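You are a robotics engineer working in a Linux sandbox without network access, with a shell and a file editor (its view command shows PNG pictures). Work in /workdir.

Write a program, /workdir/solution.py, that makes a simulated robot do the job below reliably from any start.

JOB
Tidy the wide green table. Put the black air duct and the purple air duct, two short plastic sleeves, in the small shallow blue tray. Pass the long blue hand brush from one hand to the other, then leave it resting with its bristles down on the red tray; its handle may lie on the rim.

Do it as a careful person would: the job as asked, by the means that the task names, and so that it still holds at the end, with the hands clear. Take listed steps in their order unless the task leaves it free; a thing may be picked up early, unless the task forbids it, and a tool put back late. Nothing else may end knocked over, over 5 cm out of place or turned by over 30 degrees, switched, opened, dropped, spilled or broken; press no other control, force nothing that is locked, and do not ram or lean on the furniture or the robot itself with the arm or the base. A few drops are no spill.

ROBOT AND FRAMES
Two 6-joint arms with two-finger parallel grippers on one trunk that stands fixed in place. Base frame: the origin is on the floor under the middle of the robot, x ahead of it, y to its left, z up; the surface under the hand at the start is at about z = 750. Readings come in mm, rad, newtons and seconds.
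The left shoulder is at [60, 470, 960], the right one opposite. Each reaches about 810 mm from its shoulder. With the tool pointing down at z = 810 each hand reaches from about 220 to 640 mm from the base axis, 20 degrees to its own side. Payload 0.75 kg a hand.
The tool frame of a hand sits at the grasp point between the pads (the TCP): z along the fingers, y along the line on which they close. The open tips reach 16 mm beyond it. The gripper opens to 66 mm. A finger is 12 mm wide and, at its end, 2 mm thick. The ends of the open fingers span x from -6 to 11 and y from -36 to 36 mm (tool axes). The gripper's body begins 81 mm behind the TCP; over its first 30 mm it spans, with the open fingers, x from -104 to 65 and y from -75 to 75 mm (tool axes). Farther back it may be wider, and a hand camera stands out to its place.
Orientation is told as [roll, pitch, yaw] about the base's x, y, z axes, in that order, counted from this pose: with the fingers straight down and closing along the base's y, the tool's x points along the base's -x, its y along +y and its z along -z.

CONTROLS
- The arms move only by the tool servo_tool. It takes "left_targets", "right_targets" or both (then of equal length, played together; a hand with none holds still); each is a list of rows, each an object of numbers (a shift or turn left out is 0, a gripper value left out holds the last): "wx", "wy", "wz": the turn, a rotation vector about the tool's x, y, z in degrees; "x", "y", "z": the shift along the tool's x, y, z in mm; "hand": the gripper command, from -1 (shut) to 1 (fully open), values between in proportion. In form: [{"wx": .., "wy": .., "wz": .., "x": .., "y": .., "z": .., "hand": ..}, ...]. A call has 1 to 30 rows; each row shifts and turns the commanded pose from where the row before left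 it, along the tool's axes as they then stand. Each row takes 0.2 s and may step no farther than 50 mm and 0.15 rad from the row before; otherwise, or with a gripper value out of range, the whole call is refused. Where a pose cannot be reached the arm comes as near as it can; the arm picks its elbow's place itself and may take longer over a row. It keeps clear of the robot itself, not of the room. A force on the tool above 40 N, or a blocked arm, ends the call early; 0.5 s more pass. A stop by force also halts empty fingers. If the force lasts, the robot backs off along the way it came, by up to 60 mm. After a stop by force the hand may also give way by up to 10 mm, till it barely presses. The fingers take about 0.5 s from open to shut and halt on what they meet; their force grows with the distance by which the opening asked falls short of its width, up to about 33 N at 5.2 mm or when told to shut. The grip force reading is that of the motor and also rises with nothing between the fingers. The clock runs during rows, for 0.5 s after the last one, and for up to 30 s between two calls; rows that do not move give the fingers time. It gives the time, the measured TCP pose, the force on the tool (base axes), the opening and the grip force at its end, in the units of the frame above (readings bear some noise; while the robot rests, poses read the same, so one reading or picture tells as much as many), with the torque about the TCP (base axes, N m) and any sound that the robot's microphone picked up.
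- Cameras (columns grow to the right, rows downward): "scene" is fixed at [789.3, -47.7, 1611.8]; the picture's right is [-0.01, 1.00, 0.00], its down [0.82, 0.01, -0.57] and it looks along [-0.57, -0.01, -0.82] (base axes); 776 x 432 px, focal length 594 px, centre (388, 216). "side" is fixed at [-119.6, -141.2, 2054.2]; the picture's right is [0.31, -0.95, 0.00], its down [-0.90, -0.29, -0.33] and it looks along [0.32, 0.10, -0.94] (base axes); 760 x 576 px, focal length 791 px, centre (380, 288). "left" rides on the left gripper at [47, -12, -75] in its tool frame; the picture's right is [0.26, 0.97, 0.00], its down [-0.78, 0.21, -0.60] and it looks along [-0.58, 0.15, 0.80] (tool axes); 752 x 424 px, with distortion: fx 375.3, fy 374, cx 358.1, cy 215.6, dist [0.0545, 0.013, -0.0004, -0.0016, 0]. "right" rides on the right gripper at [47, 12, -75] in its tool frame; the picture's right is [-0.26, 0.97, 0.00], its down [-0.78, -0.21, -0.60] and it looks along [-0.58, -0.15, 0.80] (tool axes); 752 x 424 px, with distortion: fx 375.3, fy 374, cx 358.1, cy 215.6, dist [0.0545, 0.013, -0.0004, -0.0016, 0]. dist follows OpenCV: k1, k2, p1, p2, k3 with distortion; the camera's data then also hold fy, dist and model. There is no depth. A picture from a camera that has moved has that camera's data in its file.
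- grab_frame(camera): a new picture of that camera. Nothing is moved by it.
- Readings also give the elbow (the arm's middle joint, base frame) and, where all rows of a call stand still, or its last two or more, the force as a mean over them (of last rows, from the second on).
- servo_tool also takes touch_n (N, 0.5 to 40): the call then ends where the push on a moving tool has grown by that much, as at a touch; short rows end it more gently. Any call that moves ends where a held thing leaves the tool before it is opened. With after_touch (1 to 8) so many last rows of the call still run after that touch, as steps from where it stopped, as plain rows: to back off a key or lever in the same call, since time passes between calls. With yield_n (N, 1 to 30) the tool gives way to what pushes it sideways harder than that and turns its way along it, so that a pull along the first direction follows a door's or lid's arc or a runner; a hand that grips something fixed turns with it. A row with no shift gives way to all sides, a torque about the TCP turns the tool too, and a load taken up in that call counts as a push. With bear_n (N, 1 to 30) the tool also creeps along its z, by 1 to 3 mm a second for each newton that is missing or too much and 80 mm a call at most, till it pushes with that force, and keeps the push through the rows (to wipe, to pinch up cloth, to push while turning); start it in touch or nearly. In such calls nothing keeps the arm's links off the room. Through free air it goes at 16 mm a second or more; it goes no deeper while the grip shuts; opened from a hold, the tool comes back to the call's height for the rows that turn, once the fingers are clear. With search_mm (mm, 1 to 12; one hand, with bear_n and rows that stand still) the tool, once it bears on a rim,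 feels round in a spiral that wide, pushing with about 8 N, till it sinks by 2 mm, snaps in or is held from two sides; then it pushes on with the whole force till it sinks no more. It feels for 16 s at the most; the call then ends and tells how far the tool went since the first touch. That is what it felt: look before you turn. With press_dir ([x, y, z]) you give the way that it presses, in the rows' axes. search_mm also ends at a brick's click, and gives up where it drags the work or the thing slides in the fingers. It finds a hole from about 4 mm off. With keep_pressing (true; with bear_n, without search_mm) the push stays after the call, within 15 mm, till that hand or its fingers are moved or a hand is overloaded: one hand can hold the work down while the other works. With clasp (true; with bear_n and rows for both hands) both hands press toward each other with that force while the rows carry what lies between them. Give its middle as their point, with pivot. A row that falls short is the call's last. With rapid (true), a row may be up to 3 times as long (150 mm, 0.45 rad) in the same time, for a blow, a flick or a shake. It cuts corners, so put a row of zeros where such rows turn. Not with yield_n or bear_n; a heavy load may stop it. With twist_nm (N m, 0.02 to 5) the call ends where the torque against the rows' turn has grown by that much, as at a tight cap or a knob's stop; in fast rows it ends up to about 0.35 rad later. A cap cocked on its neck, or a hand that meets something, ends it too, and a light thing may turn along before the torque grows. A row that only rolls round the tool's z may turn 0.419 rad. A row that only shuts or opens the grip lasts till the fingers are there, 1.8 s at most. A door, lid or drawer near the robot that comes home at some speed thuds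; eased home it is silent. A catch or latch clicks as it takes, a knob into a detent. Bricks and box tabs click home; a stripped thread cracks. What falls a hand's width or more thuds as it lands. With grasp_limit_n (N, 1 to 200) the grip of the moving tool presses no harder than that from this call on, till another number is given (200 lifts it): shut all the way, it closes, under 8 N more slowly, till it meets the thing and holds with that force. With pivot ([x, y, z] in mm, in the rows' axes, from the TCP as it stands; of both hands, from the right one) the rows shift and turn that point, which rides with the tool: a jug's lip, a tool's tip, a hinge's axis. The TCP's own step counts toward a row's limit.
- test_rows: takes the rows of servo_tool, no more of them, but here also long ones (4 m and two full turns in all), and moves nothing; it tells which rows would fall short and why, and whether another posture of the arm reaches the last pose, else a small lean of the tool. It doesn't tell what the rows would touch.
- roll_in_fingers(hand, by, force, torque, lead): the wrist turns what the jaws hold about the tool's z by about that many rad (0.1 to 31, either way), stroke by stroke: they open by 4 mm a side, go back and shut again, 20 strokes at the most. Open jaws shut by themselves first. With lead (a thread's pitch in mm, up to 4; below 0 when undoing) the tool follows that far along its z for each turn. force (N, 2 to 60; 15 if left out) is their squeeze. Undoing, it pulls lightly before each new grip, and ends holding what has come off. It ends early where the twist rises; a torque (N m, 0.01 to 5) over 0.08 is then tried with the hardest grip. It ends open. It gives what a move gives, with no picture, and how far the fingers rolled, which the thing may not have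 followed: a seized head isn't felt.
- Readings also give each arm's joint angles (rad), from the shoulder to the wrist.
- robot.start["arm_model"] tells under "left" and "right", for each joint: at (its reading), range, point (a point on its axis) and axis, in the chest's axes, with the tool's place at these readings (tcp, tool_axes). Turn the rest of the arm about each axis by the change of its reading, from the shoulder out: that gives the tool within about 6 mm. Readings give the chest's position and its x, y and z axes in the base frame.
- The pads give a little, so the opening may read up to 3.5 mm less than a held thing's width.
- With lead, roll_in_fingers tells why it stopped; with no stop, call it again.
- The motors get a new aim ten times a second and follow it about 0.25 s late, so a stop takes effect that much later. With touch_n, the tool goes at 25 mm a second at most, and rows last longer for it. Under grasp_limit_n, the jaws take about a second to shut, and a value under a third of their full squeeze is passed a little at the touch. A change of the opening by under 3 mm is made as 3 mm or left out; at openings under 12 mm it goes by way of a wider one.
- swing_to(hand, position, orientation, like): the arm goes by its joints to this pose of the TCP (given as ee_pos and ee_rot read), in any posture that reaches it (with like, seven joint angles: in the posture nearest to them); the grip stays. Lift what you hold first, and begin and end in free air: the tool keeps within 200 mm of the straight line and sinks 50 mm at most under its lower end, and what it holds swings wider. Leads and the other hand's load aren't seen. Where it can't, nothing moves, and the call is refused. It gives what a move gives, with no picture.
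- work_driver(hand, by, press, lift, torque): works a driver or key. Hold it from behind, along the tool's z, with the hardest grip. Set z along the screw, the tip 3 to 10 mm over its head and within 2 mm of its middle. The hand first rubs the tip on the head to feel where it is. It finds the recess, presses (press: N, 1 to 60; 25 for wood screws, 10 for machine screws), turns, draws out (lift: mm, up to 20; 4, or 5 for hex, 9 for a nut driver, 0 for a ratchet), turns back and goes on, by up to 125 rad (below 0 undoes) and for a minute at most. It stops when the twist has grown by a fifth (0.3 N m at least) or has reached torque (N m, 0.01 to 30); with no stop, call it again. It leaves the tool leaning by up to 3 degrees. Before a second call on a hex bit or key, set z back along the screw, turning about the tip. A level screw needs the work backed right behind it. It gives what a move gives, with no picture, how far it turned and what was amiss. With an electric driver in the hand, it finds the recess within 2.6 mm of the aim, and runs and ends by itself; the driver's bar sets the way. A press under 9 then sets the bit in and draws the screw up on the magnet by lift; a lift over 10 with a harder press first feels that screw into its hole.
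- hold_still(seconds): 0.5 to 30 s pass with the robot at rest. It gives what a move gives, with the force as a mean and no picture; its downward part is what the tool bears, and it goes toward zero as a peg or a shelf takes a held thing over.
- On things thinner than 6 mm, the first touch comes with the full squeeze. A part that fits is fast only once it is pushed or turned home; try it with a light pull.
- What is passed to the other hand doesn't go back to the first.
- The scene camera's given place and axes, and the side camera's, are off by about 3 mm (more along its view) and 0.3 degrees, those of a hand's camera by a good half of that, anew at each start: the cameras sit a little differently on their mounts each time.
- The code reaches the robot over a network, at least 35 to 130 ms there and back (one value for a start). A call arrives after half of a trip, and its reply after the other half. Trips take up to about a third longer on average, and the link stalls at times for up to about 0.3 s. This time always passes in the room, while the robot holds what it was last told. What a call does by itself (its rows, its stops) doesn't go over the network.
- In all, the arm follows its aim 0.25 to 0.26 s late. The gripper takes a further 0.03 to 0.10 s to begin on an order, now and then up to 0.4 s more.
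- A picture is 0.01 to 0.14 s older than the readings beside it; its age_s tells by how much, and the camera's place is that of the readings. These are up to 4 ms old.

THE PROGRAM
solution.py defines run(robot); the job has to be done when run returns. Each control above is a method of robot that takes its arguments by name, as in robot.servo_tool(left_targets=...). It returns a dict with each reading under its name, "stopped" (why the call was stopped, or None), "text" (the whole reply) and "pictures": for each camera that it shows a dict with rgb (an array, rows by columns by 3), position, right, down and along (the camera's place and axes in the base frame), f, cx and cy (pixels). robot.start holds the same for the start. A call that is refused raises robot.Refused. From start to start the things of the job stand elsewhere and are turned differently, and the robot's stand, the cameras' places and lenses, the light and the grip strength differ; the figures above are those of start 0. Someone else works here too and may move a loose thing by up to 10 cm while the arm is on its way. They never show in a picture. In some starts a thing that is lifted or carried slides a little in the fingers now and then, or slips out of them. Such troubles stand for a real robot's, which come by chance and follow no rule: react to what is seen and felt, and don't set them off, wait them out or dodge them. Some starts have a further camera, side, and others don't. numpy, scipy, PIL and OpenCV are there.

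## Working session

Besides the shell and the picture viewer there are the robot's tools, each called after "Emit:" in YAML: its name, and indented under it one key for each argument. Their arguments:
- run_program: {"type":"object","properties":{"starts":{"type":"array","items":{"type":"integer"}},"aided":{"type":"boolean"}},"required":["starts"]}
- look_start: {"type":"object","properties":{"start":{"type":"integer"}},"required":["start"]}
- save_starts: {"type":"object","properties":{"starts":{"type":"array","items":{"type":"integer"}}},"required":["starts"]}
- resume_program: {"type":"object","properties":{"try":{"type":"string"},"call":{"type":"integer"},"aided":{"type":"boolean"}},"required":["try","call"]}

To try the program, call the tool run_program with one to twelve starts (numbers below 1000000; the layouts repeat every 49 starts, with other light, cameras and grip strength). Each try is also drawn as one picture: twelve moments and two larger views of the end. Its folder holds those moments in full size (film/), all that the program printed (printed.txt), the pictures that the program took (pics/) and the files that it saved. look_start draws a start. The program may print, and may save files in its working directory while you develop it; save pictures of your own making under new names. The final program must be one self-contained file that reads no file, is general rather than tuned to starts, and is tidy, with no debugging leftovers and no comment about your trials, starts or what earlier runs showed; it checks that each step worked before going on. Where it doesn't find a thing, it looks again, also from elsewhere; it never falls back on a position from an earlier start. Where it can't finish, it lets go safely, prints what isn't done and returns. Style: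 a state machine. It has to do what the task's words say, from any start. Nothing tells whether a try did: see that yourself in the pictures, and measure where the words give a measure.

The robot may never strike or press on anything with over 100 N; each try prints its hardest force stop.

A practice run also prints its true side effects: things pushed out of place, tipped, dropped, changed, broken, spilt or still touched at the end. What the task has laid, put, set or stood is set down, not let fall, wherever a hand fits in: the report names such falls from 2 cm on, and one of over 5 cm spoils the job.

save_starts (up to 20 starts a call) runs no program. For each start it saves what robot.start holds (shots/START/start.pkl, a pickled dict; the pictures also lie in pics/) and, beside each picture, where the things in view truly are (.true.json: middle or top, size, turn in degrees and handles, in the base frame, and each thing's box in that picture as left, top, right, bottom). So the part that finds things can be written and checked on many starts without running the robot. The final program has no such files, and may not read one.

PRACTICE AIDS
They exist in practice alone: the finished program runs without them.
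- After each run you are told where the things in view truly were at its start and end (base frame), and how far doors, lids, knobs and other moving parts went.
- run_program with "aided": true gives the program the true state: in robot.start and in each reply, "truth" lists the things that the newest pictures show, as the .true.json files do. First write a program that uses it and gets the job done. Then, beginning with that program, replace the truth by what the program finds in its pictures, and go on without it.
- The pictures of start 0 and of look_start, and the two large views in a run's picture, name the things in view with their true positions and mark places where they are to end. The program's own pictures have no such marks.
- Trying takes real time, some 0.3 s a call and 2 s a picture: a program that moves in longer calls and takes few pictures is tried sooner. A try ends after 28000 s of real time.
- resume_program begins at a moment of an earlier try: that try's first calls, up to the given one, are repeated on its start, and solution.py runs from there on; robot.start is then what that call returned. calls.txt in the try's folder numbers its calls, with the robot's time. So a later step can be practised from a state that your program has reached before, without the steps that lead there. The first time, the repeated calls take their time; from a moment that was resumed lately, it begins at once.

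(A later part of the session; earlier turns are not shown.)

Emit:
run_program:
  starts: [5684,5686,5690,5692,5696,5700,5703,5706,5708,5714,5722,5730]

```text
start 5684: the program ran to its end; ended at 171 s after 121 calls; force stops 0; side effects: none; picture: runs/065_start5684/film.png
truly, at the start (base frame, mm): air duct middle [325.0, 70.0, 763.0], turned 175.0 degrees; blue tray middle [391.0, 182.0, 764.0], turned 20.0 degrees; air duct middle [412.0, 55.0, 763.0], turned 106.0 degrees; hand brush middle [310.0, -139.0, 789.0], turned -90.0 degrees; red reject tray middle [425.0, -200.0, 785.0], turned -90.0 degrees; fan power button middle [520.0, -65.0, 773.0], slid to -0.0 (shut 0.0, open 2.0); fan housing middle [539.0, -70.0, 774.0], turned -95.0 degrees; fan power button middle [526.0, 195.0, 773.0], slid to -0.0 (shut 0.0, open 2.0); trim ring middle [550.0, -309.0, 816.0], turned -90.0 degrees; battery cell middle [545.0, 147.0, 768.0], turned -90.0 degrees; fan housing middle [545.0, 190.0, 774.0], turned -90.0 degrees; air duct middle [550.0, -306.0, 799.0], turned -90.0 degrees; impeller middle [550.0, -306.0, 797.0], turned -90.0 degrees; impeller middle [605.0, -160.0, 757.0], turned -90.0 degrees; motor shaft middle [622.0, -5.0, 780.0], turned to 0.0 degrees (shut 0.0, open 360.0); hand fan middle [550.0, -361.0, 774.0], turned -90.0 degrees
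truly, at the end (base frame, mm): air duct middle [423.0, 194.0, 767.0], turned -167.0 degrees; blue tray middle [393.0, 182.0, 764.0], turned 20.0 degrees; air duct middle [363.0, 171.0, 767.0], turned 49.0 degrees; hand brush middle [432.0, -212.0, 803.0], turned -90.0 degrees; red reject tray middle [434.0, -260.0, 785.0], turned -91.0 degrees; trim ring middle [550.0, -309.0, 816.0], turned -90.0 degrees; handle cover middle [550.0, -397.0, 781.0], turned -90.0 degrees; air duct middle [550.0, -306.0, 799.0], turned -90.0 degrees; impeller middle [550.0, -306.0, 797.0], turned -90.0 degrees; hand fan middle [550.0, -361.0, 774.0], turned -90.0 degrees; handle cover middle [548.0, 336.0, 760.0], turned -6.0 degrees; handle cover middle [554.0, 338.0, 757.0], turned 7.0 degrees; handle cover middle [548.0, 338.0, 751.0], turned 4.0 degrees; handle cover middle [551.0, 336.0, 754.0], turned -3.0 degrees; fan power button middle [625.0, -356.0, 773.0], slid to -0.0 (shut 0.0, open 2.0); trim ring middle [645.0, -308.0, 816.0], turned -90.0 degrees
truly, parts that move: fan power button slides from 0 (shut) to 2 (open) mm: -0 at the start, -0 to -0 on the way, -0 at the end; motor shaft turns from 0 (shut) to 360 (open) degrees: 0 at the start, 0 to 0 on the way, 0 at the end; cell spring slides from 0 (shut) to 3 (open) mm: 1.3 at the start, -0 to 1.3 on the way, -0 at the end
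The job is done.

start 5686: the program ran to its end; ended at 167 s after 127 calls; force stops 0; side effects: none; picture: runs/065_start5686/film.png
truly, at the start (base frame, mm): air duct middle [401.0, 81.0, 763.0], turned -125.0 degrees; blue tray middle [398.0, 219.0, 764.0], turned -103.0 degrees; air duct middle [383.0, -22.0, 763.0], turned -75.0 degrees; hand brush middle [281.0, -312.0, 789.0], turned 90.0 degrees; red reject tray middle [425.0, -250.0, 785.0], turned -90.0 degrees; fan power button middle [526.0, 145.0, 773.0], slid to -0.0 (shut 0.0, open 2.0); fan housing middle [545.0, 140.0, 774.0], turned -90.0 degrees; battery cell middle [545.0, 97.0, 768.0], turned -90.0 degrees; motor lead middle [574.0, 211.0, 789.0]; impeller middle [622.0, 205.0, 789.0], turned -90.0 degrees; handle cover middle [548.0, 286.0, 760.0], turned -6.0 degrees; handle cover middle [551.0, 286.0, 754.0], turned -3.0 degrees; handle cover middle [554.0, 288.0, 757.0], turned 7.0 degrees; handle cover middle [548.0, 288.0, 751.0], turned 4.0 degrees; air duct middle [620.0, 100.0, 763.0], turned -90.0 degrees; motor core middle [622.0, 205.0, 764.0], turned -90.0 degrees
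truly, at the end (base frame, mm): air duct middle [408.0, 253.0, 767.0], turned -46.0 degrees; blue tray middle [398.0, 219.0, 764.0], turned -103.0 degrees; air duct middle [393.0, 186.0, 767.0], turned -41.0 degrees; hand brush middle [391.0, -180.0, 805.0], turned -65.0 degrees; red reject tray middle [425.0, -250.0, 785.0], turned -90.0 degrees; trim ring middle [550.0, -359.0, 816.0], turned -90.0 degrees; air duct middle [550.0, -356.0, 799.0], turned -90.0 degrees; impeller middle [550.0, -356.0, 797.0], turned -90.0 degrees; fan power button middle [531.0, -406.0, 773.0], slid to -0.0 (shut 0.0, open 2.0); handle cover middle [550.0, -447.0, 781.0], turned -90.0 degrees; hand fan middle [550.0, -411.0, 774.0], turned -90.0 degrees; handle cover middle [548.0, 286.0, 760.0], turned -6.0 degrees; handle cover middle [554.0, 288.0, 757.0], turned 7.0 degrees; handle cover middle [548.0, 288.0, 751.0], turned 4.0 degrees; trim ring middle [645.0, -358.0, 816.0], turned -90.0 degrees; cell spring middle [533.0, -196.0, 764.0], slid to -0.0 (shut 0.0, open 3.0)
truly, parts that move: fan power button slides from 0 (shut) to 2 (open) mm: -0 at the start, -0 to -0 on the way, -0 at the end; cell spring slides from 0 (shut) to 3 (open) mm: 1.3 at the start, -0 to 1.3 on the way, -0 at the end; motor shaft turns from 0 (shut) to 360 (open) degrees: 0 at the start, 0 to 0 on the way, 0 at the end
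The job is done.

start 5690: the program ran to its end; ended at 167 s after 128 calls; force stops 0; side effects: none; picture: runs/065_start5690/film.png
truly, at the start (base frame, mm): air duct middle [267.0, 63.0, 763.0], turned 142.0 degrees; blue tray middle [353.0, 207.0, 764.0], turned -130.0 degrees; air duct middle [390.0, -2.0, 763.0], turned 20.0 degrees; hand brush middle [310.0, -189.0, 789.0], turned -90.0 degrees; red reject tray middle [425.0, -250.0, 785.0], turned -90.0 degrees; fan power button middle [520.0, -115.0, 773.0], slid to -0.0 (shut 0.0, open 2.0); fan power button middle [526.0, 145.0, 773.0], slid to -0.0 (shut 0.0, open 2.0); battery cell middle [545.0, 97.0, 768.0], turned -90.0 degrees; cell spring middle [533.0, -196.0, 764.0], slid to -0.0 (shut 0.0, open 3.0); fan housing middle [539.0, -120.0, 774.0], turned -95.0 degrees; fan housing middle [545.0, 140.0, 774.0], turned -90.0 degrees; trim ring middle [550.0, -359.0, 816.0], turned -90.0 degrees; air duct middle [550.0, -356.0, 799.0], turned -90.0 degrees; impeller middle [550.0, -356.0, 797.0], turned -90.0 degrees; motor lead middle [574.0, 211.0, 789.0]; impeller middle [605.0, -210.0, 757.0], turned -90.0 degrees
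truly, at the end (base frame, mm): air duct middle [330.0, 181.0, 767.0], turned 105.0 degrees; blue tray middle [353.0, 207.0, 764.0], turned -130.0 degrees; air duct middle [373.0, 230.0, 767.0], turned 53.0 degrees; hand brush middle [428.0, -202.0, 803.0], turned -91.0 degrees; red reject tray middle [428.0, -250.0, 785.0], turned -90.0 degrees; trim ring middle [550.0, -359.0, 816.0], turned -90.0 degrees; air duct middle [550.0, -356.0, 799.0], turned -90.0 degrees; fan power button middle [531.0, -406.0, 773.0], slid to -0.0 (shut 0.0, open 2.0); impeller middle [550.0, -356.0, 797.0], turned -90.0 degrees; handle cover middle [550.0, -447.0, 781.0], turned -90.0 degrees; hand fan middle [550.0, -411.0, 774.0], turned -90.0 degrees; handle cover middle [548.0, 286.0, 760.0], turned -6.0 degrees; handle cover middle [554.0, 288.0, 757.0], turned 7.0 degrees; trim ring middle [645.0, -358.0, 816.0], turned -90.0 degrees; fan power button middle [625.0, -406.0, 773.0], slid to -0.0 (shut 0.0, open 2.0); air duct middle [645.0, -356.0, 799.0], turned -90.0 degrees
truly, parts that move: fan power button slides from 0 (shut) to 2 (open) mm: -0 at the start, -0 to -0 on the way, -0 at the end; cell spring slides from 0 (shut) to 3 (open) mm: -0 at the start, -0 to 1.3 on the way, -0 at the end; motor shaft turns from 0 (shut) to 360 (open) degrees: 0 at the start, 0 to 0 on the way, 0 at the end
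The job is done.

start 5692: the program ran to its end; ended at 170 s after 113 calls; force stops 0; side effects: none; picture: runs/065_start5692/film.png
truly, at the start (base frame, mm): air duct middle [307.0, 63.0, 763.0], turned -174.0 degrees; blue tray middle [433.0, 273.0, 764.0], turned -55.0 degrees; air duct middle [508.0, 39.0, 763.0], turned -88.0 degrees; hand brush middle [347.0, -189.0, 789.0], turned 87.0 degrees; red reject tray middle [475.0, -200.0, 785.0], turned -90.0 degrees; fan power button middle [570.0, -64.0, 773.0], slid to -0.0 (shut 0.0, open 2.0); fan housing middle [589.0, -70.0, 774.0], turned -95.0 degrees; trim ring middle [600.0, -308.0, 816.0], turned -90.0 degrees; fan power button middle [576.0, 195.0, 773.0], slid to -0.0 (shut 0.0, open 2.0); air duct middle [600.0, -306.0, 799.0], turned -90.0 degrees; impeller middle [600.0, -306.0, 797.0], turned -90.0 degrees; battery cell middle [595.0, 147.0, 768.0], turned -90.0 degrees; fan housing middle [595.0, 191.0, 774.0], turned -90.0 degrees; impeller middle [655.0, -160.0, 757.0], turned -90.0 degrees; hand fan middle [600.0, -360.0, 774.0], turned -90.0 degrees; motor shaft middle [672.0, -5.0, 780.0], turned to 0.0 degrees (shut 0.0, open 360.0)
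truly, at the end (base frame, mm): air duct middle [457.0, 244.0, 767.0], turned 136.0 degrees; blue tray middle [434.0, 273.0, 764.0], turned -55.0 degrees; air duct middle [419.0, 300.0, 767.0], turned -8.0 degrees; hand brush middle [475.0, -245.0, 803.0], turned 91.0 degrees; red reject tray middle [476.0, -201.0, 785.0], turned -90.0 degrees; fan power button middle [581.0, -356.0, 773.0], slid to -0.0 (shut 0.0, open 2.0); trim ring middle [600.0, -308.0, 816.0], turned -90.0 degrees; handle cover middle [600.0, -397.0, 781.0], turned -90.0 degrees; air duct middle [600.0, -306.0, 799.0], turned -90.0 degrees; impeller middle [600.0, -306.0, 797.0], turned -90.0 degrees; hand fan middle [600.0, -360.0, 774.0], turned -90.0 degrees; handle cover middle [598.0, 336.0, 760.0], turned -6.0 degrees; handle cover middle [598.0, 338.0, 751.0], turned 4.0 degrees; handle cover middle [604.0, 338.0, 757.0], turned 7.0 degrees; handle cover middle [601.0, 336.0, 754.0], turned -3.0 degrees; fan housing middle [595.0, 191.0, 774.0], turned -90.0 degrees
truly, parts that move: fan power button slides from 0 (shut) to 2 (open) mm: -0 at the start, -0 to -0 on the way, -0 at the end; motor shaft turns from 0 (shut) to 360 (open) degrees: 0 at the start, 0 to 0 on the way, 0 at the end; cell spring slides from 0 (shut) to 3 (open) mm: 1.3 at the start, -0 to 1.3 on the way, -0 at the end
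The job is done.

start 5696: the program ran to its end; ended at 177 s after 137 calls; force stops 0; side effects: none; picture: runs/065_start5696/film.png
truly, at the start (base frame, mm): air duct middle [328.0, -8.0, 763.0], turned -2.0 degrees; blue tray middle [363.0, 167.0, 764.0], turned -66.0 degrees; air duct middle [439.0, -67.0, 763.0], turned -11.0 degrees; hand brush middle [310.0, -189.0, 789.0], turned -90.0 degrees; red reject tray middle [425.0, -250.0, 785.0], turned -90.0 degrees; fan power button middle [526.0, 145.0, 773.0], slid to -0.0 (shut 0.0, open 2.0); battery cell middle [545.0, 97.0, 768.0], turned -90.0 degrees; cell spring middle [545.0, 63.0, 763.0], slid to 1.3 (shut 0.0, open 3.0); fan housing middle [545.0, 140.0, 774.0], turned -90.0 degrees; trim ring middle [550.0, -359.0, 816.0], turned -90.0 degrees; air duct middle [550.0, -356.0, 799.0], turned -90.0 degrees; impeller middle [550.0, -356.0, 797.0], turned -90.0 degrees; fan housing middle [539.0, -120.0, 774.0], turned -95.0 degrees; motor lead middle [574.0, 211.0, 789.0]; air duct middle [620.0, 100.0, 763.0], turned -90.0 degrees; fan power button middle [531.0, -406.0, 773.0], slid to -0.0 (shut 0.0, open 2.0)
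truly, at the end (base frame, mm): air duct middle [376.0, 121.0, 767.0], turned 54.0 degrees; blue tray middle [363.0, 165.0, 764.0], turned -66.0 degrees; air duct middle [351.0, 192.0, 767.0], turned -106.0 degrees; hand brush middle [424.0, -202.0, 803.0], turned -90.0 degrees; red reject tray middle [425.0, -250.0, 785.0], turned -90.0 degrees; trim ring middle [550.0, -359.0, 816.0], turned -90.0 degrees; fan power button middle [531.0, -406.0, 773.0], slid to -0.0 (shut 0.0, open 2.0); air duct middle [550.0, -356.0, 799.0], turned -90.0 degrees; impeller middle [550.0, -356.0, 797.0], turned -90.0 degrees; handle cover middle [550.0, -447.0, 781.0], turned -90.0 degrees; hand fan middle [550.0, -411.0, 774.0], turned -90.0 degrees; handle cover middle [548.0, 286.0, 760.0], turned -6.0 degrees; handle cover middle [554.0, 288.0, 757.0], turned 7.0 degrees; handle cover middle [548.0, 288.0, 751.0], turned 4.0 degrees; handle cover middle [551.0, 286.0, 754.0], turned -3.0 degrees; trim ring middle [645.0, -358.0, 816.0], turned -90.0 degrees
truly, parts that move: fan power button slides from 0 (shut) to 2 (open) mm: -0 at the start, -0 to -0 on the way, -0 at the end; cell spring slides from 0 (shut) to 3 (open) mm: 1.3 at the start, -0 to 1.3 on the way, -0 at the end; motor shaft turns from 0 (shut) to 360 (open) degrees: 0 at the start, 0 to 0 on the way, 0 at the end
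The job is done.

start 5700: the program ran to its end; ended at 150 s after 113 calls; force stops 0; side effects: none; picture: runs/065_start5700/film.png
truly, at the start (base frame, mm): air duct middle [309.0, 189.0, 763.0], turned -167.0 degrees; blue tray middle [426.0, 205.0, 764.0], turned 97.0 degrees; air duct middle [433.0, 21.0, 763.0], turned 35.0 degrees; hand brush middle [325.0, -134.0, 789.0], turned -88.0 degrees; red reject tray middle [475.0, -200.0, 785.0], turned -90.0 degrees; fan power button middle [576.0, 195.0, 773.0], slid to -0.0 (shut 0.0, open 2.0); battery cell middle [595.0, 147.0, 768.0], turned -90.0 degrees; fan housing middle [595.0, 190.0, 774.0], turned -90.0 degrees; fan power button middle [570.0, -65.0, 773.0], slid to -0.0 (shut 0.0, open 2.0); cell spring middle [583.0, -146.0, 764.0], slid to -0.0 (shut 0.0, open 3.0); fan housing middle [589.0, -70.0, 774.0], turned -95.0 degrees; trim ring middle [600.0, -309.0, 816.0], turned -90.0 degrees; air duct middle [600.0, -306.0, 799.0], turned -90.0 degrees; impeller middle [600.0, -306.0, 797.0], turned -90.0 degrees; air duct middle [670.0, 150.0, 763.0], turned -90.0 degrees; motor shaft middle [672.0, -5.0, 780.0], turned to 0.0 degrees (shut 0.0, open 360.0)
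truly, at the end (base frame, mm): air duct middle [432.0, 172.0, 767.0], turned -128.0 degrees; blue tray middle [427.0, 206.0, 764.0], turned 98.0 degrees; air duct middle [425.0, 238.0, 767.0], turned 101.0 degrees; hand brush middle [474.0, -154.0, 803.0], turned -89.0 degrees; red reject tray middle [475.0, -200.0, 785.0], turned -90.0 degrees; fan power button middle [581.0, -356.0, 773.0], slid to -0.0 (shut 0.0, open 2.0); trim ring middle [600.0, -309.0, 816.0], turned -90.0 degrees; handle cover middle [600.0, -397.0, 781.0], turned -90.0 degrees; air duct middle [600.0, -306.0, 799.0], turned -90.0 degrees; impeller middle [600.0, -306.0, 797.0], turned -90.0 degrees; hand fan middle [600.0, -361.0, 774.0], turned -90.0 degrees; handle cover middle [598.0, 336.0, 760.0], turned -6.0 degrees; handle cover middle [604.0, 338.0, 757.0], turned 7.0 degrees; fan housing middle [595.0, 190.0, 774.0], turned -90.0 degrees; fan power button middle [675.0, -356.0, 773.0], slid to -0.0 (shut 0.0, open 2.0); trim ring middle [695.0, -308.0, 816.0], turned -90.0 degrees
truly, parts that move: fan power button slides from 0 (shut) to 2 (open) mm: -0 at the start, -0 to -0 on the way, -0 at the end; cell spring slides from 0 (shut) to 3 (open) mm: -0 at the start, -0 to 1.3 on the way, -0 at the end; motor shaft turns from 0 (shut) to 360 (open) degrees: 0 at the start, 0 to 0 on the way, 0 at the end
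The job is done.

start 5703: the program ran to its end; ended at 169 s after 117 calls; force stops 0; side effects: none; picture: runs/065_start5703/film.png
truly, at the start (base frame, mm): air duct middle [347.0, 0.0, 763.0], turned 102.0 degrees; blue tray middle [386.0, 233.0, 764.0], turned 179.0 degrees; air duct middle [454.0, -5.0, 763.0], turned -6.0 degrees; hand brush middle [275.0, -262.0, 789.0], turned -87.0 degrees; red reject tray middle [425.0, -250.0, 785.0], turned -90.0 degrees; fan power button middle [526.0, 145.0, 773.0], slid to -0.0 (shut 0.0, open 2.0); battery cell middle [545.0, 97.0, 768.0], turned -90.0 degrees; cell spring middle [545.0, 63.0, 763.0], slid to 1.3 (shut 0.0, open 3.0); fan housing middle [545.0, 140.0, 774.0], turned -90.0 degrees; trim ring middle [550.0, -359.0, 816.0], turned -90.0 degrees; air duct middle [550.0, -356.0, 799.0], turned -90.0 degrees; impeller middle [550.0, -356.0, 797.0], turned -90.0 degrees; motor lead middle [574.0, 211.0, 789.0]; motor core middle [550.0, -353.0, 772.0], turned -90.0 degrees; fan housing middle [539.0, -120.0, 774.0], turned -95.0 degrees; fan power button middle [531.0, -406.0, 773.0], slid to -0.0 (shut 0.0, open 2.0)
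truly, at the end (base frame, mm): air duct middle [418.0, 230.0, 767.0], turned 101.0 degrees; blue tray middle [386.0, 233.0, 764.0], turned 179.0 degrees; air duct middle [356.0, 230.0, 767.0], turned 142.0 degrees; hand brush middle [424.0, -201.0, 803.0], turned -89.0 degrees; red reject tray middle [425.0, -250.0, 785.0], turned -90.0 degrees; trim ring middle [550.0, -359.0, 816.0], turned -90.0 degrees; air duct middle [550.0, -356.0, 799.0], turned -90.0 degrees; fan power button middle [531.0, -406.0, 773.0], slid to -0.0 (shut 0.0, open 2.0); impeller middle [550.0, -356.0, 797.0], turned -90.0 degrees; handle cover middle [550.0, -447.0, 781.0], turned -90.0 degrees; hand fan middle [550.0, -411.0, 774.0], turned -90.0 degrees; handle cover middle [548.0, 286.0, 760.0], turned -6.0 degrees; handle cover middle [554.0, 288.0, 757.0], turned 7.0 degrees; handle cover middle [548.0, 288.0, 751.0], turned 4.0 degrees; handle cover middle [551.0, 286.0, 754.0], turned -3.0 degrees; trim ring middle [645.0, -358.0, 816.0], turned -90.0 degrees
truly, parts that move: fan power button slides from 0 (shut) to 2 (open) mm: -0 at the start, -0 to -0 on the way, -0 at the end; cell spring slides from 0 (shut) to 3 (open) mm: 1.3 at the start, -0 to 1.3 on the way, -0 at the end; motor shaft turns from 0 (shut) to 360 (open) degrees: 0 at the start, 0 to 0 on the way, 0 at the end
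The job is done.

start 5706: the program ran to its end; ended at 178 s after 119 calls; force stops 0; side effects: none; picture: runs/065_start5706/film.png
truly, at the start (base frame, mm): air duct middle [281.0, 163.0, 763.0], turned -96.0 degrees; blue tray middle [380.0, 180.0, 764.0], turned -90.0 degrees; air duct middle [237.0, -7.0, 763.0], turned 91.0 degrees; hand brush middle [237.0, -374.0, 789.0], turned 98.0 degrees; red reject tray middle [375.0, -250.0, 785.0], turned -90.0 degrees; fan power button middle [476.0, 145.0, 773.0], slid to -0.0 (shut 0.0, open 2.0); battery cell middle [495.0, 97.0, 768.0], turned -90.0 degrees; cell spring middle [495.0, 63.0, 763.0], slid to 1.3 (shut 0.0, open 3.0); fan housing middle [495.0, 140.0, 774.0], turned -90.0 degrees; fan power button middle [470.0, -115.0, 773.0], slid to -0.0 (shut 0.0, open 2.0); motor lead middle [524.0, 211.0, 789.0]; fan housing middle [489.0, -120.0, 774.0], turned -95.0 degrees; air duct middle [570.0, 100.0, 763.0], turned -90.0 degrees; motor shaft middle [572.0, -55.0, 780.0], turned to 0.0 degrees (shut 0.0, open 360.0); impeller middle [572.0, 205.0, 789.0], turned -90.0 degrees; motor core middle [572.0, -55.0, 764.0], turned -90.0 degrees
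truly, at the end (base frame, mm): air duct middle [381.0, 149.0, 767.0], turned -98.0 degrees; blue tray middle [380.0, 181.0, 764.0], turned -90.0 degrees; air duct middle [379.0, 214.0, 767.0], turned -75.0 degrees; hand brush middle [342.0, -199.0, 803.0], turned -73.0 degrees; red reject tray middle [375.0, -250.0, 785.0], turned -90.0 degrees; trim ring middle [500.0, -358.0, 816.0], turned -90.0 degrees; air duct middle [500.0, -356.0, 799.0], turned -90.0 degrees; impeller middle [500.0, -356.0, 797.0], turned -90.0 degrees; fan power button middle [481.0, -406.0, 773.0], slid to -0.0 (shut 0.0, open 2.0); handle cover middle [500.0, -447.0, 781.0], turned -90.0 degrees; hand fan middle [500.0, -411.0, 774.0], turned -90.0 degrees; motor core middle [500.0, -353.0, 772.0], turned -90.0 degrees; handle cover middle [498.0, 286.0, 760.0], turned -6.0 degrees; handle cover middle [504.0, 288.0, 757.0], turned 7.0 degrees; handle cover middle [498.0, 288.0, 751.0], turned 4.0 degrees; handle cover middle [501.0, 286.0, 754.0], turned -3.0 degrees
truly, parts that move: fan power button slides from 0 (shut) to 2 (open) mm: -0 at the start, -0 to -0 on the way, -0 at the end; cell spring slides from 0 (shut) to 3 (open) mm: 1.3 at the start, -0 to 1.3 on the way, -0 at the end; motor shaft turns from 0 (shut) to 360 (open) degrees: 0 at the start, 0 to 0 on the way, 0 at the end
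The job is done.

start 5708: the program ran to its end; ended at 179 s after 113 calls; force stops 0; side effects: none; picture: runs/065_start5708/film.png
truly, at the start (base frame, mm): air duct middle [373.0, 114.0, 763.0], turned 148.0 degrees; blue tray middle [327.0, 292.0, 764.0], turned -33.0 degrees; air duct middle [376.0, -15.0, 763.0], turned -113.0 degrees; hand brush middle [227.0, -109.0, 789.0], turned -90.0 degrees; red reject tray middle [375.0, -200.0, 785.0], turned -90.0 degrees; fan power button middle [470.0, -64.0, 773.0], slid to -0.0 (shut 0.0, open 2.0); fan housing middle [489.0, -70.0, 774.0], turned -95.0 degrees; fan power button middle [476.0, 195.0, 773.0], slid to -0.0 (shut 0.0, open 2.0); battery cell middle [495.0, 147.0, 768.0], turned -90.0 degrees; fan housing middle [495.0, 191.0, 774.0], turned -90.0 degrees; trim ring middle [500.0, -308.0, 816.0], turned -90.0 degrees; air duct middle [500.0, -306.0, 799.0], turned -90.0 degrees; impeller middle [500.0, -306.0, 797.0], turned -90.0 degrees; motor shaft middle [572.0, -5.0, 780.0], turned to 0.0 degrees (shut 0.0, open 360.0); impeller middle [555.0, -160.0, 757.0], turned -90.0 degrees; motor core middle [572.0, -5.0, 764.0], turned -90.0 degrees
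truly, at the end (base frame, mm): air duct middle [355.0, 274.0, 767.0], turned -143.0 degrees; blue tray middle [327.0, 292.0, 764.0], turned -33.0 degrees; air duct middle [300.0, 307.0, 767.0], turned 168.0 degrees; hand brush middle [374.0, -152.0, 803.0], turned -90.0 degrees; red reject tray middle [375.0, -200.0, 785.0], turned -90.0 degrees; trim ring middle [500.0, -308.0, 816.0], turned -90.0 degrees; fan power button middle [481.0, -356.0, 773.0], slid to -0.0 (shut 0.0, open 2.0); handle cover middle [500.0, -397.0, 781.0], turned -90.0 degrees; air duct middle [500.0, -306.0, 799.0], turned -90.0 degrees; impeller middle [500.0, -306.0, 797.0], turned -90.0 degrees; hand fan middle [500.0, -360.0, 774.0], turned -90.0 degrees; handle cover middle [498.0, 336.0, 760.0], turned -6.0 degrees; handle cover middle [504.0, 338.0, 757.0], turned 7.0 degrees; handle cover middle [501.0, 336.0, 754.0], turned -3.0 degrees; handle cover middle [498.0, 338.0, 751.0], turned 4.0 degrees; fan power button middle [575.0, -356.0, 773.0], slid to -0.0 (shut 0.0, open 2.0)
truly, parts that move: fan power button slides from 0 (shut) to 2 (open) mm: -0 at the start, -0 to -0 on the way, -0 at the end; motor shaft turns from 0 (shut) to 360 (open) degrees: 0 at the start, 0 to 0 on the way, 0 at the end; cell spring slides from 0 (shut) to 3 (open) mm: 1.3 at the start, -0 to 1.3 on the way, -0 at the end
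The job is done.

start 5714: the program ran to its end; ended at 187 s after 117 calls; force stops 0; side effects: none; picture: runs/065_start5714/film.png
truly, at the start (base frame, mm): air duct middle [434.0, 122.0, 763.0], turned 36.0 degrees; blue tray middle [457.0, 232.0, 764.0], turned -168.0 degrees; air duct middle [476.0, 4.0, 763.0], turned 1.0 degrees; hand brush middle [316.0, -95.0, 789.0], turned -77.0 degrees; red reject tray middle [475.0, -200.0, 785.0], turned -90.0 degrees; fan power button middle [576.0, 195.0, 773.0], slid to -0.0 (shut 0.0, open 2.0); battery cell middle [595.0, 147.0, 768.0], turned -90.0 degrees; fan housing middle [595.0, 190.0, 774.0], turned -90.0 degrees; fan power button middle [570.0, -65.0, 773.0], slid to -0.0 (shut 0.0, open 2.0); motor lead middle [624.0, 261.0, 789.0]; fan housing middle [589.0, -70.0, 774.0], turned -95.0 degrees; cell spring middle [583.0, -146.0, 764.0], slid to -0.0 (shut 0.0, open 3.0); handle cover middle [598.0, 336.0, 760.0], turned -6.0 degrees; air duct middle [670.0, 150.0, 763.0], turned -90.0 degrees; impeller middle [672.0, 255.0, 789.0], turned -90.0 degrees; handle cover middle [601.0, 336.0, 754.0], turned -3.0 degrees
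truly, at the end (base frame, mm): air duct middle [490.0, 237.0, 767.0], turned 33.0 degrees; blue tray middle [457.0, 232.0, 764.0], turned -168.0 degrees; air duct middle [423.0, 227.0, 767.0], turned 164.0 degrees; hand brush middle [476.0, -160.0, 802.0], turned -90.0 degrees; red reject tray middle [475.0, -200.0, 785.0], turned -90.0 degrees; fan power button middle [581.0, -356.0, 773.0], slid to -0.0 (shut 0.0, open 2.0); trim ring middle [600.0, -309.0, 816.0], turned -90.0 degrees; handle cover middle [600.0, -397.0, 781.0], turned -90.0 degrees; air duct middle [600.0, -306.0, 799.0], turned -90.0 degrees; impeller middle [600.0, -306.0, 797.0], turned -90.0 degrees; hand fan middle [600.0, -361.0, 774.0], turned -90.0 degrees; motor core middle [600.0, -303.0, 772.0], turned -90.0 degrees; handle cover middle [598.0, 336.0, 760.0], turned -6.0 degrees; handle cover middle [598.0, 338.0, 751.0], turned 4.0 degrees; handle cover middle [604.0, 338.0, 757.0], turned 7.0 degrees; handle cover middle [601.0, 336.0, 754.0], turned -3.0 degrees
truly, parts that move: fan power button slides from 0 (shut) to 2 (open) mm: -0 at the start, -0 to -0 on the way, -0 at the end; cell spring slides from 0 (shut) to 3 (open) mm: -0 at the start, -0 to 1.3 on the way, -0 at the end; motor shaft turns from 0 (shut) to 360 (open) degrees: 0 at the start, 0 to 0 on the way, 0 at the end
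The job is done.

start 5722: the program ran to its end; ended at 269 s after 145 calls; force stops 0; side effects: none; picture: runs/065_start5722/film.png
truly, at the start (base frame, mm): air duct middle [329.0, 4.0, 763.0], turned 129.0 degrees; blue tray middle [399.0, 139.0, 764.0], turned 176.0 degrees; air duct middle [431.0, -17.0, 763.0], turned 41.0 degrees; hand brush middle [339.0, -319.0, 789.0], turned 83.0 degrees; red reject tray middle [475.0, -300.0, 785.0], turned -90.0 degrees; fan power button middle [570.0, -165.0, 773.0], slid to -0.0 (shut 0.0, open 2.0); fan housing middle [589.0, -170.0, 774.0], turned -95.0 degrees; trim ring middle [600.0, -409.0, 816.0], turned -90.0 degrees; air duct middle [600.0, -406.0, 799.0], turned -90.0 degrees; impeller middle [600.0, -406.0, 797.0], turned -90.0 degrees; fan power button middle [576.0, 95.0, 773.0], slid to -0.0 (shut 0.0, open 2.0); impeller middle [655.0, -260.0, 757.0], turned -90.0 degrees; fan housing middle [595.0, 90.0, 774.0], turned -90.0 degrees; battery cell middle [595.0, 47.0, 768.0], turned -90.0 degrees; motor shaft middle [672.0, -105.0, 780.0], turned to 0.0 degrees (shut 0.0, open 360.0); motor core middle [672.0, -105.0, 764.0], turned -90.0 degrees
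truly, at the end (base frame, mm): air duct middle [431.0, 133.0, 767.0], turned 124.0 degrees; blue tray middle [399.0, 138.0, 764.0], turned 175.0 degrees; air duct middle [365.0, 139.0, 767.0], turned -22.0 degrees; hand brush middle [476.0, -254.0, 803.0], turned -89.0 degrees; red reject tray middle [475.0, -300.0, 785.0], turned -90.0 degrees; trim ring middle [600.0, -409.0, 816.0], turned -90.0 degrees; air duct middle [600.0, -406.0, 799.0], turned -90.0 degrees; impeller middle [600.0, -406.0, 797.0], turned -90.0 degrees; fan power button middle [581.0, -456.0, 773.0], slid to -0.0 (shut 0.0, open 2.0); hand fan middle [600.0, -461.0, 774.0], turned -90.0 degrees; handle cover middle [600.0, -497.0, 781.0], turned -90.0 degrees; handle cover middle [598.0, 236.0, 760.0], turned -6.0 degrees; handle cover middle [598.0, 238.0, 751.0], turned 4.0 degrees; trim ring middle [695.0, -408.0, 816.0], turned -90.0 degrees; handle cover middle [604.0, 238.0, 757.0], turned 7.0 degrees; handle cover middle [601.0, 236.0, 754.0], turned -3.0 degrees
truly, parts that move: fan power button slides from 0 (shut) to 2 (open) mm: -0 at the start, -0 to -0 on the way, -0 at the end; motor shaft turns from 0 (shut) to 360 (open) degrees: 0 at the start, 0 to 0 on the way, 0 at the end; cell spring slides from 0 (shut) to 3 (open) mm: -0 at the start, -0 to -0 on the way, -0 at the end
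The job is done.

start 5730: the program ran to its end; ended at 180 s after 122 calls; force stops 0; side effects: none; picture: runs/065_start5730/film.png
truly, at the start (base frame, mm): air duct middle [329.0, 118.0, 763.0], turned 64.0 degrees; blue tray middle [298.0, 304.0, 764.0], turned -57.0 degrees; air duct middle [446.0, 122.0, 763.0], turned 39.0 degrees; hand brush middle [275.0, -111.0, 789.0], turned -97.0 degrees; red reject tray middle [425.0, -150.0, 785.0], turned -90.0 degrees; fan power button middle [526.0, 245.0, 773.0], slid to -0.0 (shut 0.0, open 2.0); fan housing middle [545.0, 240.0, 774.0], turned -90.0 degrees; battery cell middle [545.0, 197.0, 768.0], turned -90.0 degrees; fan power button middle [520.0, -15.0, 773.0], slid to -0.0 (shut 0.0, open 2.0); motor lead middle [574.0, 311.0, 789.0]; fan housing middle [539.0, -20.0, 774.0], turned -95.0 degrees; trim ring middle [550.0, -259.0, 816.0], turned -90.0 degrees; air duct middle [550.0, -256.0, 799.0], turned -90.0 degrees; impeller middle [622.0, 305.0, 789.0], turned -90.0 degrees; impeller middle [550.0, -256.0, 797.0], turned -90.0 degrees; handle cover middle [548.0, 386.0, 760.0], turned -6.0 degrees
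truly, at the end (base frame, mm): air duct middle [317.0, 277.0, 767.0], turned -173.0 degrees; blue tray middle [298.0, 304.0, 764.0], turned -57.0 degrees; air duct middle [281.0, 329.0, 767.0], turned 147.0 degrees; hand brush middle [424.0, -102.0, 803.0], turned -89.0 degrees; red reject tray middle [425.0, -150.0, 785.0], turned -90.0 degrees; handle cover middle [550.0, -347.0, 781.0], turned -90.0 degrees; fan power button middle [531.0, -306.0, 773.0], slid to -0.0 (shut 0.0, open 2.0); trim ring middle [550.0, -259.0, 816.0], turned -90.0 degrees; handle cover middle [548.0, 386.0, 760.0], turned -6.0 degrees; hand fan middle [550.0, -311.0, 774.0], turned -90.0 degrees; air duct middle [550.0, -256.0, 799.0], turned -90.0 degrees; impeller middle [550.0, -256.0, 797.0], turned -90.0 degrees; handle cover middle [554.0, 388.0, 757.0], turned 7.0 degrees; handle cover middle [551.0, 386.0, 754.0], turned -3.0 degrees; handle cover middle [548.0, 388.0, 751.0], turned 4.0 degrees; fan housing middle [545.0, 240.0, 774.0], turned -90.0 degrees
truly, parts that move: fan power button slides from 0 (shut) to 2 (open) mm: -0 at the start, -0 to -0 on the way, -0 at the end; motor shaft turns from 0 (shut) to 360 (open) degrees: 0 at the start, 0 to 0 on the way, 0 at the end; cell spring slides from 0 (shut) to 3 (open) mm: -0 at the start, -0 to -0 on the way, -0 at the end
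The job is done.
```

View /workdir/runs/065_start5684/film.png

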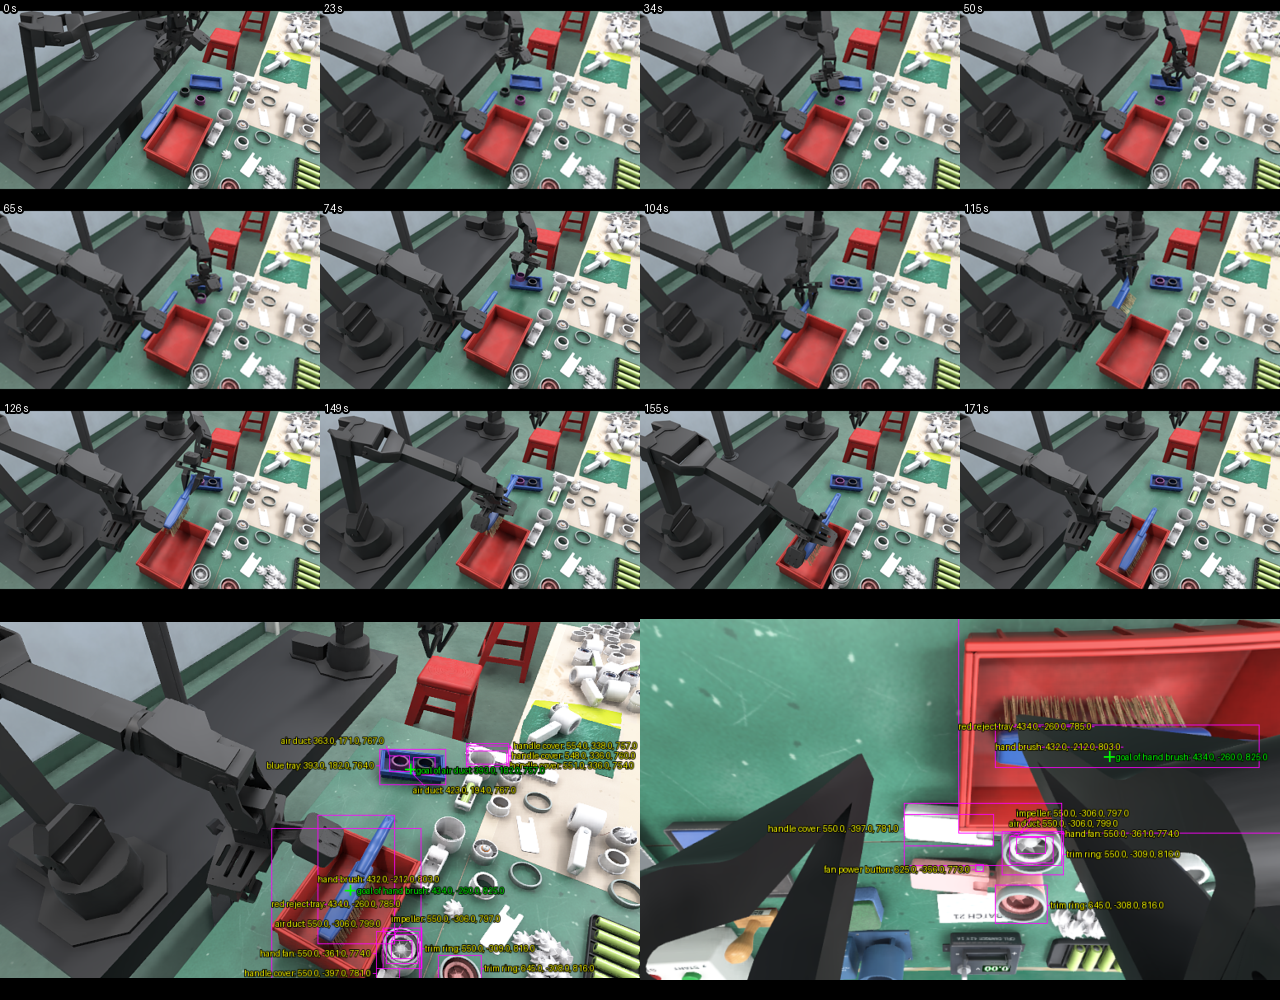

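View /workdir/runs/065_start5686/film.png

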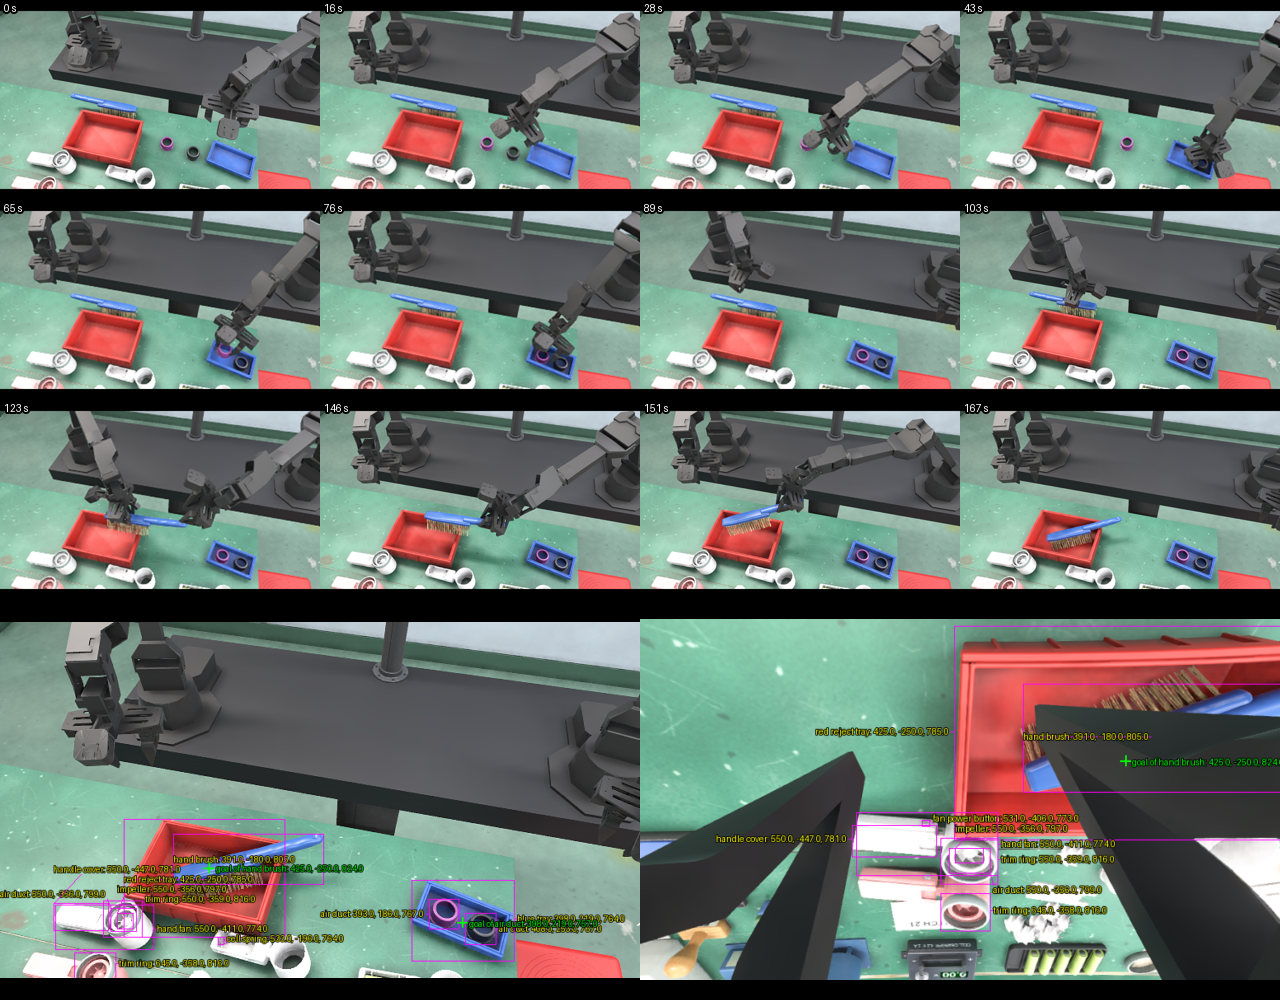

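View /workdir/runs/065_start5722/film.png

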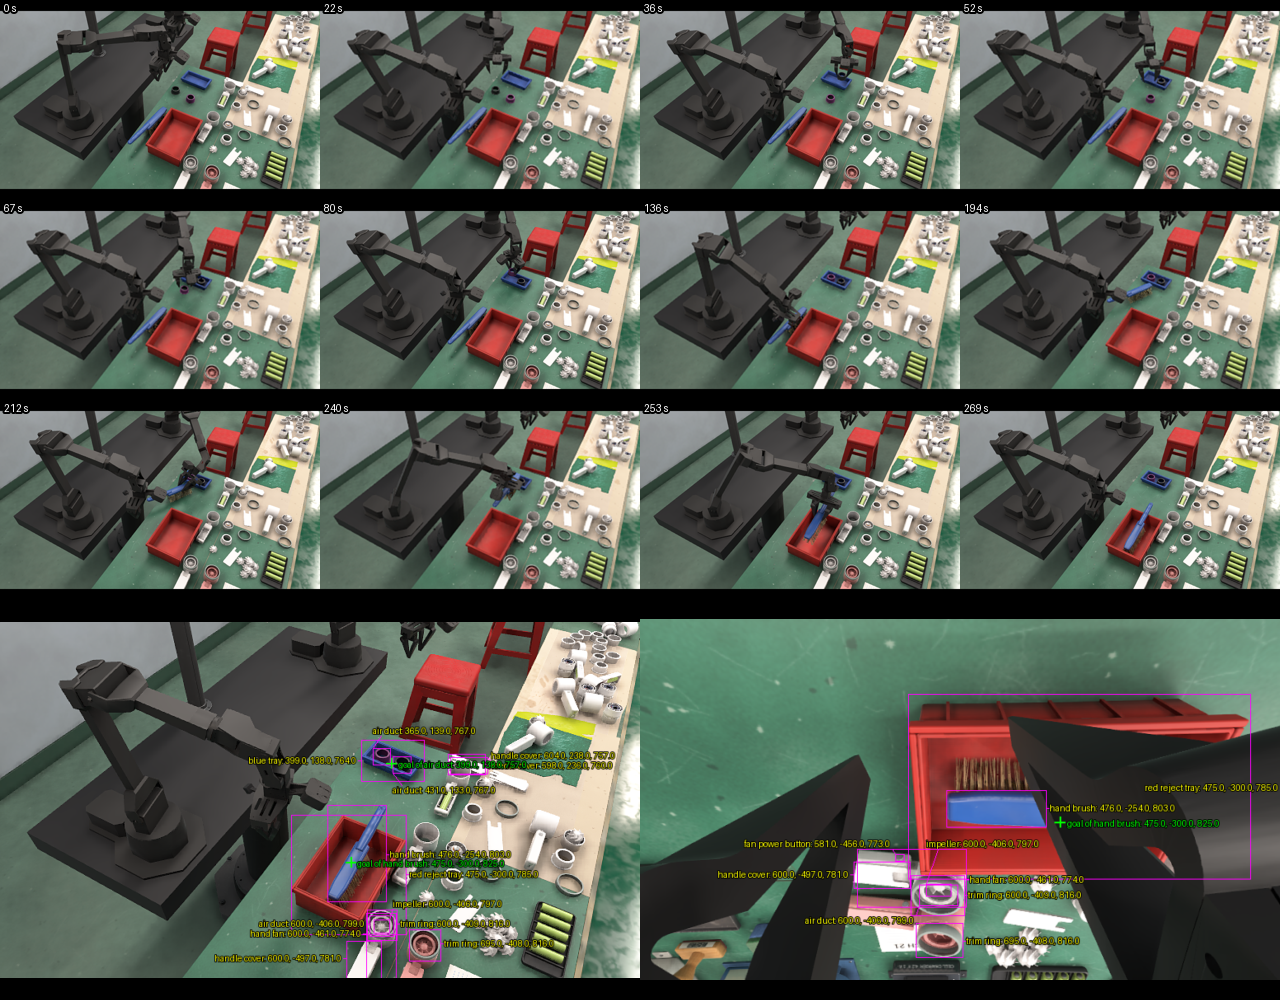

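```bash
cd /workdir && python3 - <<'E'
from PIL import Image, ImageDraw
import glob,os
def mont(run,lo,hi,out,cols=4,W=440,H=245,cams=('scene','left','right')):
    fs=[f for f in sorted(glob.glob(f'runs/{run}/pics/*.png')) if lo<=int(os.path.basename(f)[:3])<=hi and any(c in f for c in cams)]
    im=Image.new('RGB',(W*cols,H*((len(fs)+cols-1)//cols)))
    for i,f in enumerate(fs):
        p=Image.open(f).convert('RGB').resize((W,H)); ImageDraw.Draw(p).text((5,5),os.path.basename(f),fill=(255,255,0)); im.paste(p,((i%cols)*W,(i//cols)*H))
    im.save(out); print(len(fs))
mont('065_start5684',58,92,'/tmp/a.png')
mont('065_start5722',70,140,'/tmp/b.png')
E
awk '{print $1,$2,$4}' runs/065_start5722/calls.txt | sed -n 60,125p | tr '\n' ';'
```

```text
11
19
60 83.0 grab_frame;61 83.7 grab_frame;62 85.2 servo_tool;63 87.0 servo_tool;64 90.6 servo_tool;65 92.2 servo_tool;66 93.3 servo_tool;67 93.4 grab_frame;68 128.8 servo_tool;69 132.8 servo_tool;70 132.9 grab_frame;71 135.0 servo_tool;72 136.4 servo_tool;73 136.6 grab_frame;74 138.4 servo_tool;75 138.5 grab_frame;76 140.5 servo_tool;77 140.6 grab_frame;78 142.2 servo_tool;79 143.3 servo_tool;80 164.7 servo_tool;81 167.6 servo_tool;82 167.7 grab_frame;83 168.9 servo_tool;84 169.8 servo_tool;85 171.4 servo_tool;86 175.4 servo_tool;87 177.0 servo_tool;88 194.2 servo_tool;89 200.2 servo_tool;90 200.3 grab_frame;91 202.2 servo_tool;92 202.3 grab_frame;93 203.9 servo_tool;94 204.7 servo_tool;95 204.8 grab_frame;96 206.5 servo_tool;97 206.6 grab_frame;98 207.7 grab_frame;99 207.9 grab_frame;100 210.0 servo_tool;101 211.1 servo_tool;102 211.7 grab_frame;103 211.8 grab_frame;104 213.9 servo_tool;105 215.7 servo_tool;106 215.8 grab_frame;107 216.7 grab_frame;108 216.8 grab_frame;109 220.8 servo_tool;110 221.0 grab_frame;111 223.2 servo_tool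;112 224.9 servo_tool;113 225.1 grab_frame;114 226.6 servo_tool;115 227.4 servo_tool;116 228.2 servo_tool;117 229.0 servo_tool;118 229.1 grab_frame;119 230.7 servo_tool;120 230.8 grab_frame;121 232.5 servo_tool;122 235.4 servo_tool;123 237.0 servo_tool;124 240.2 servo_tool;125 240.3 grab_frame;
```

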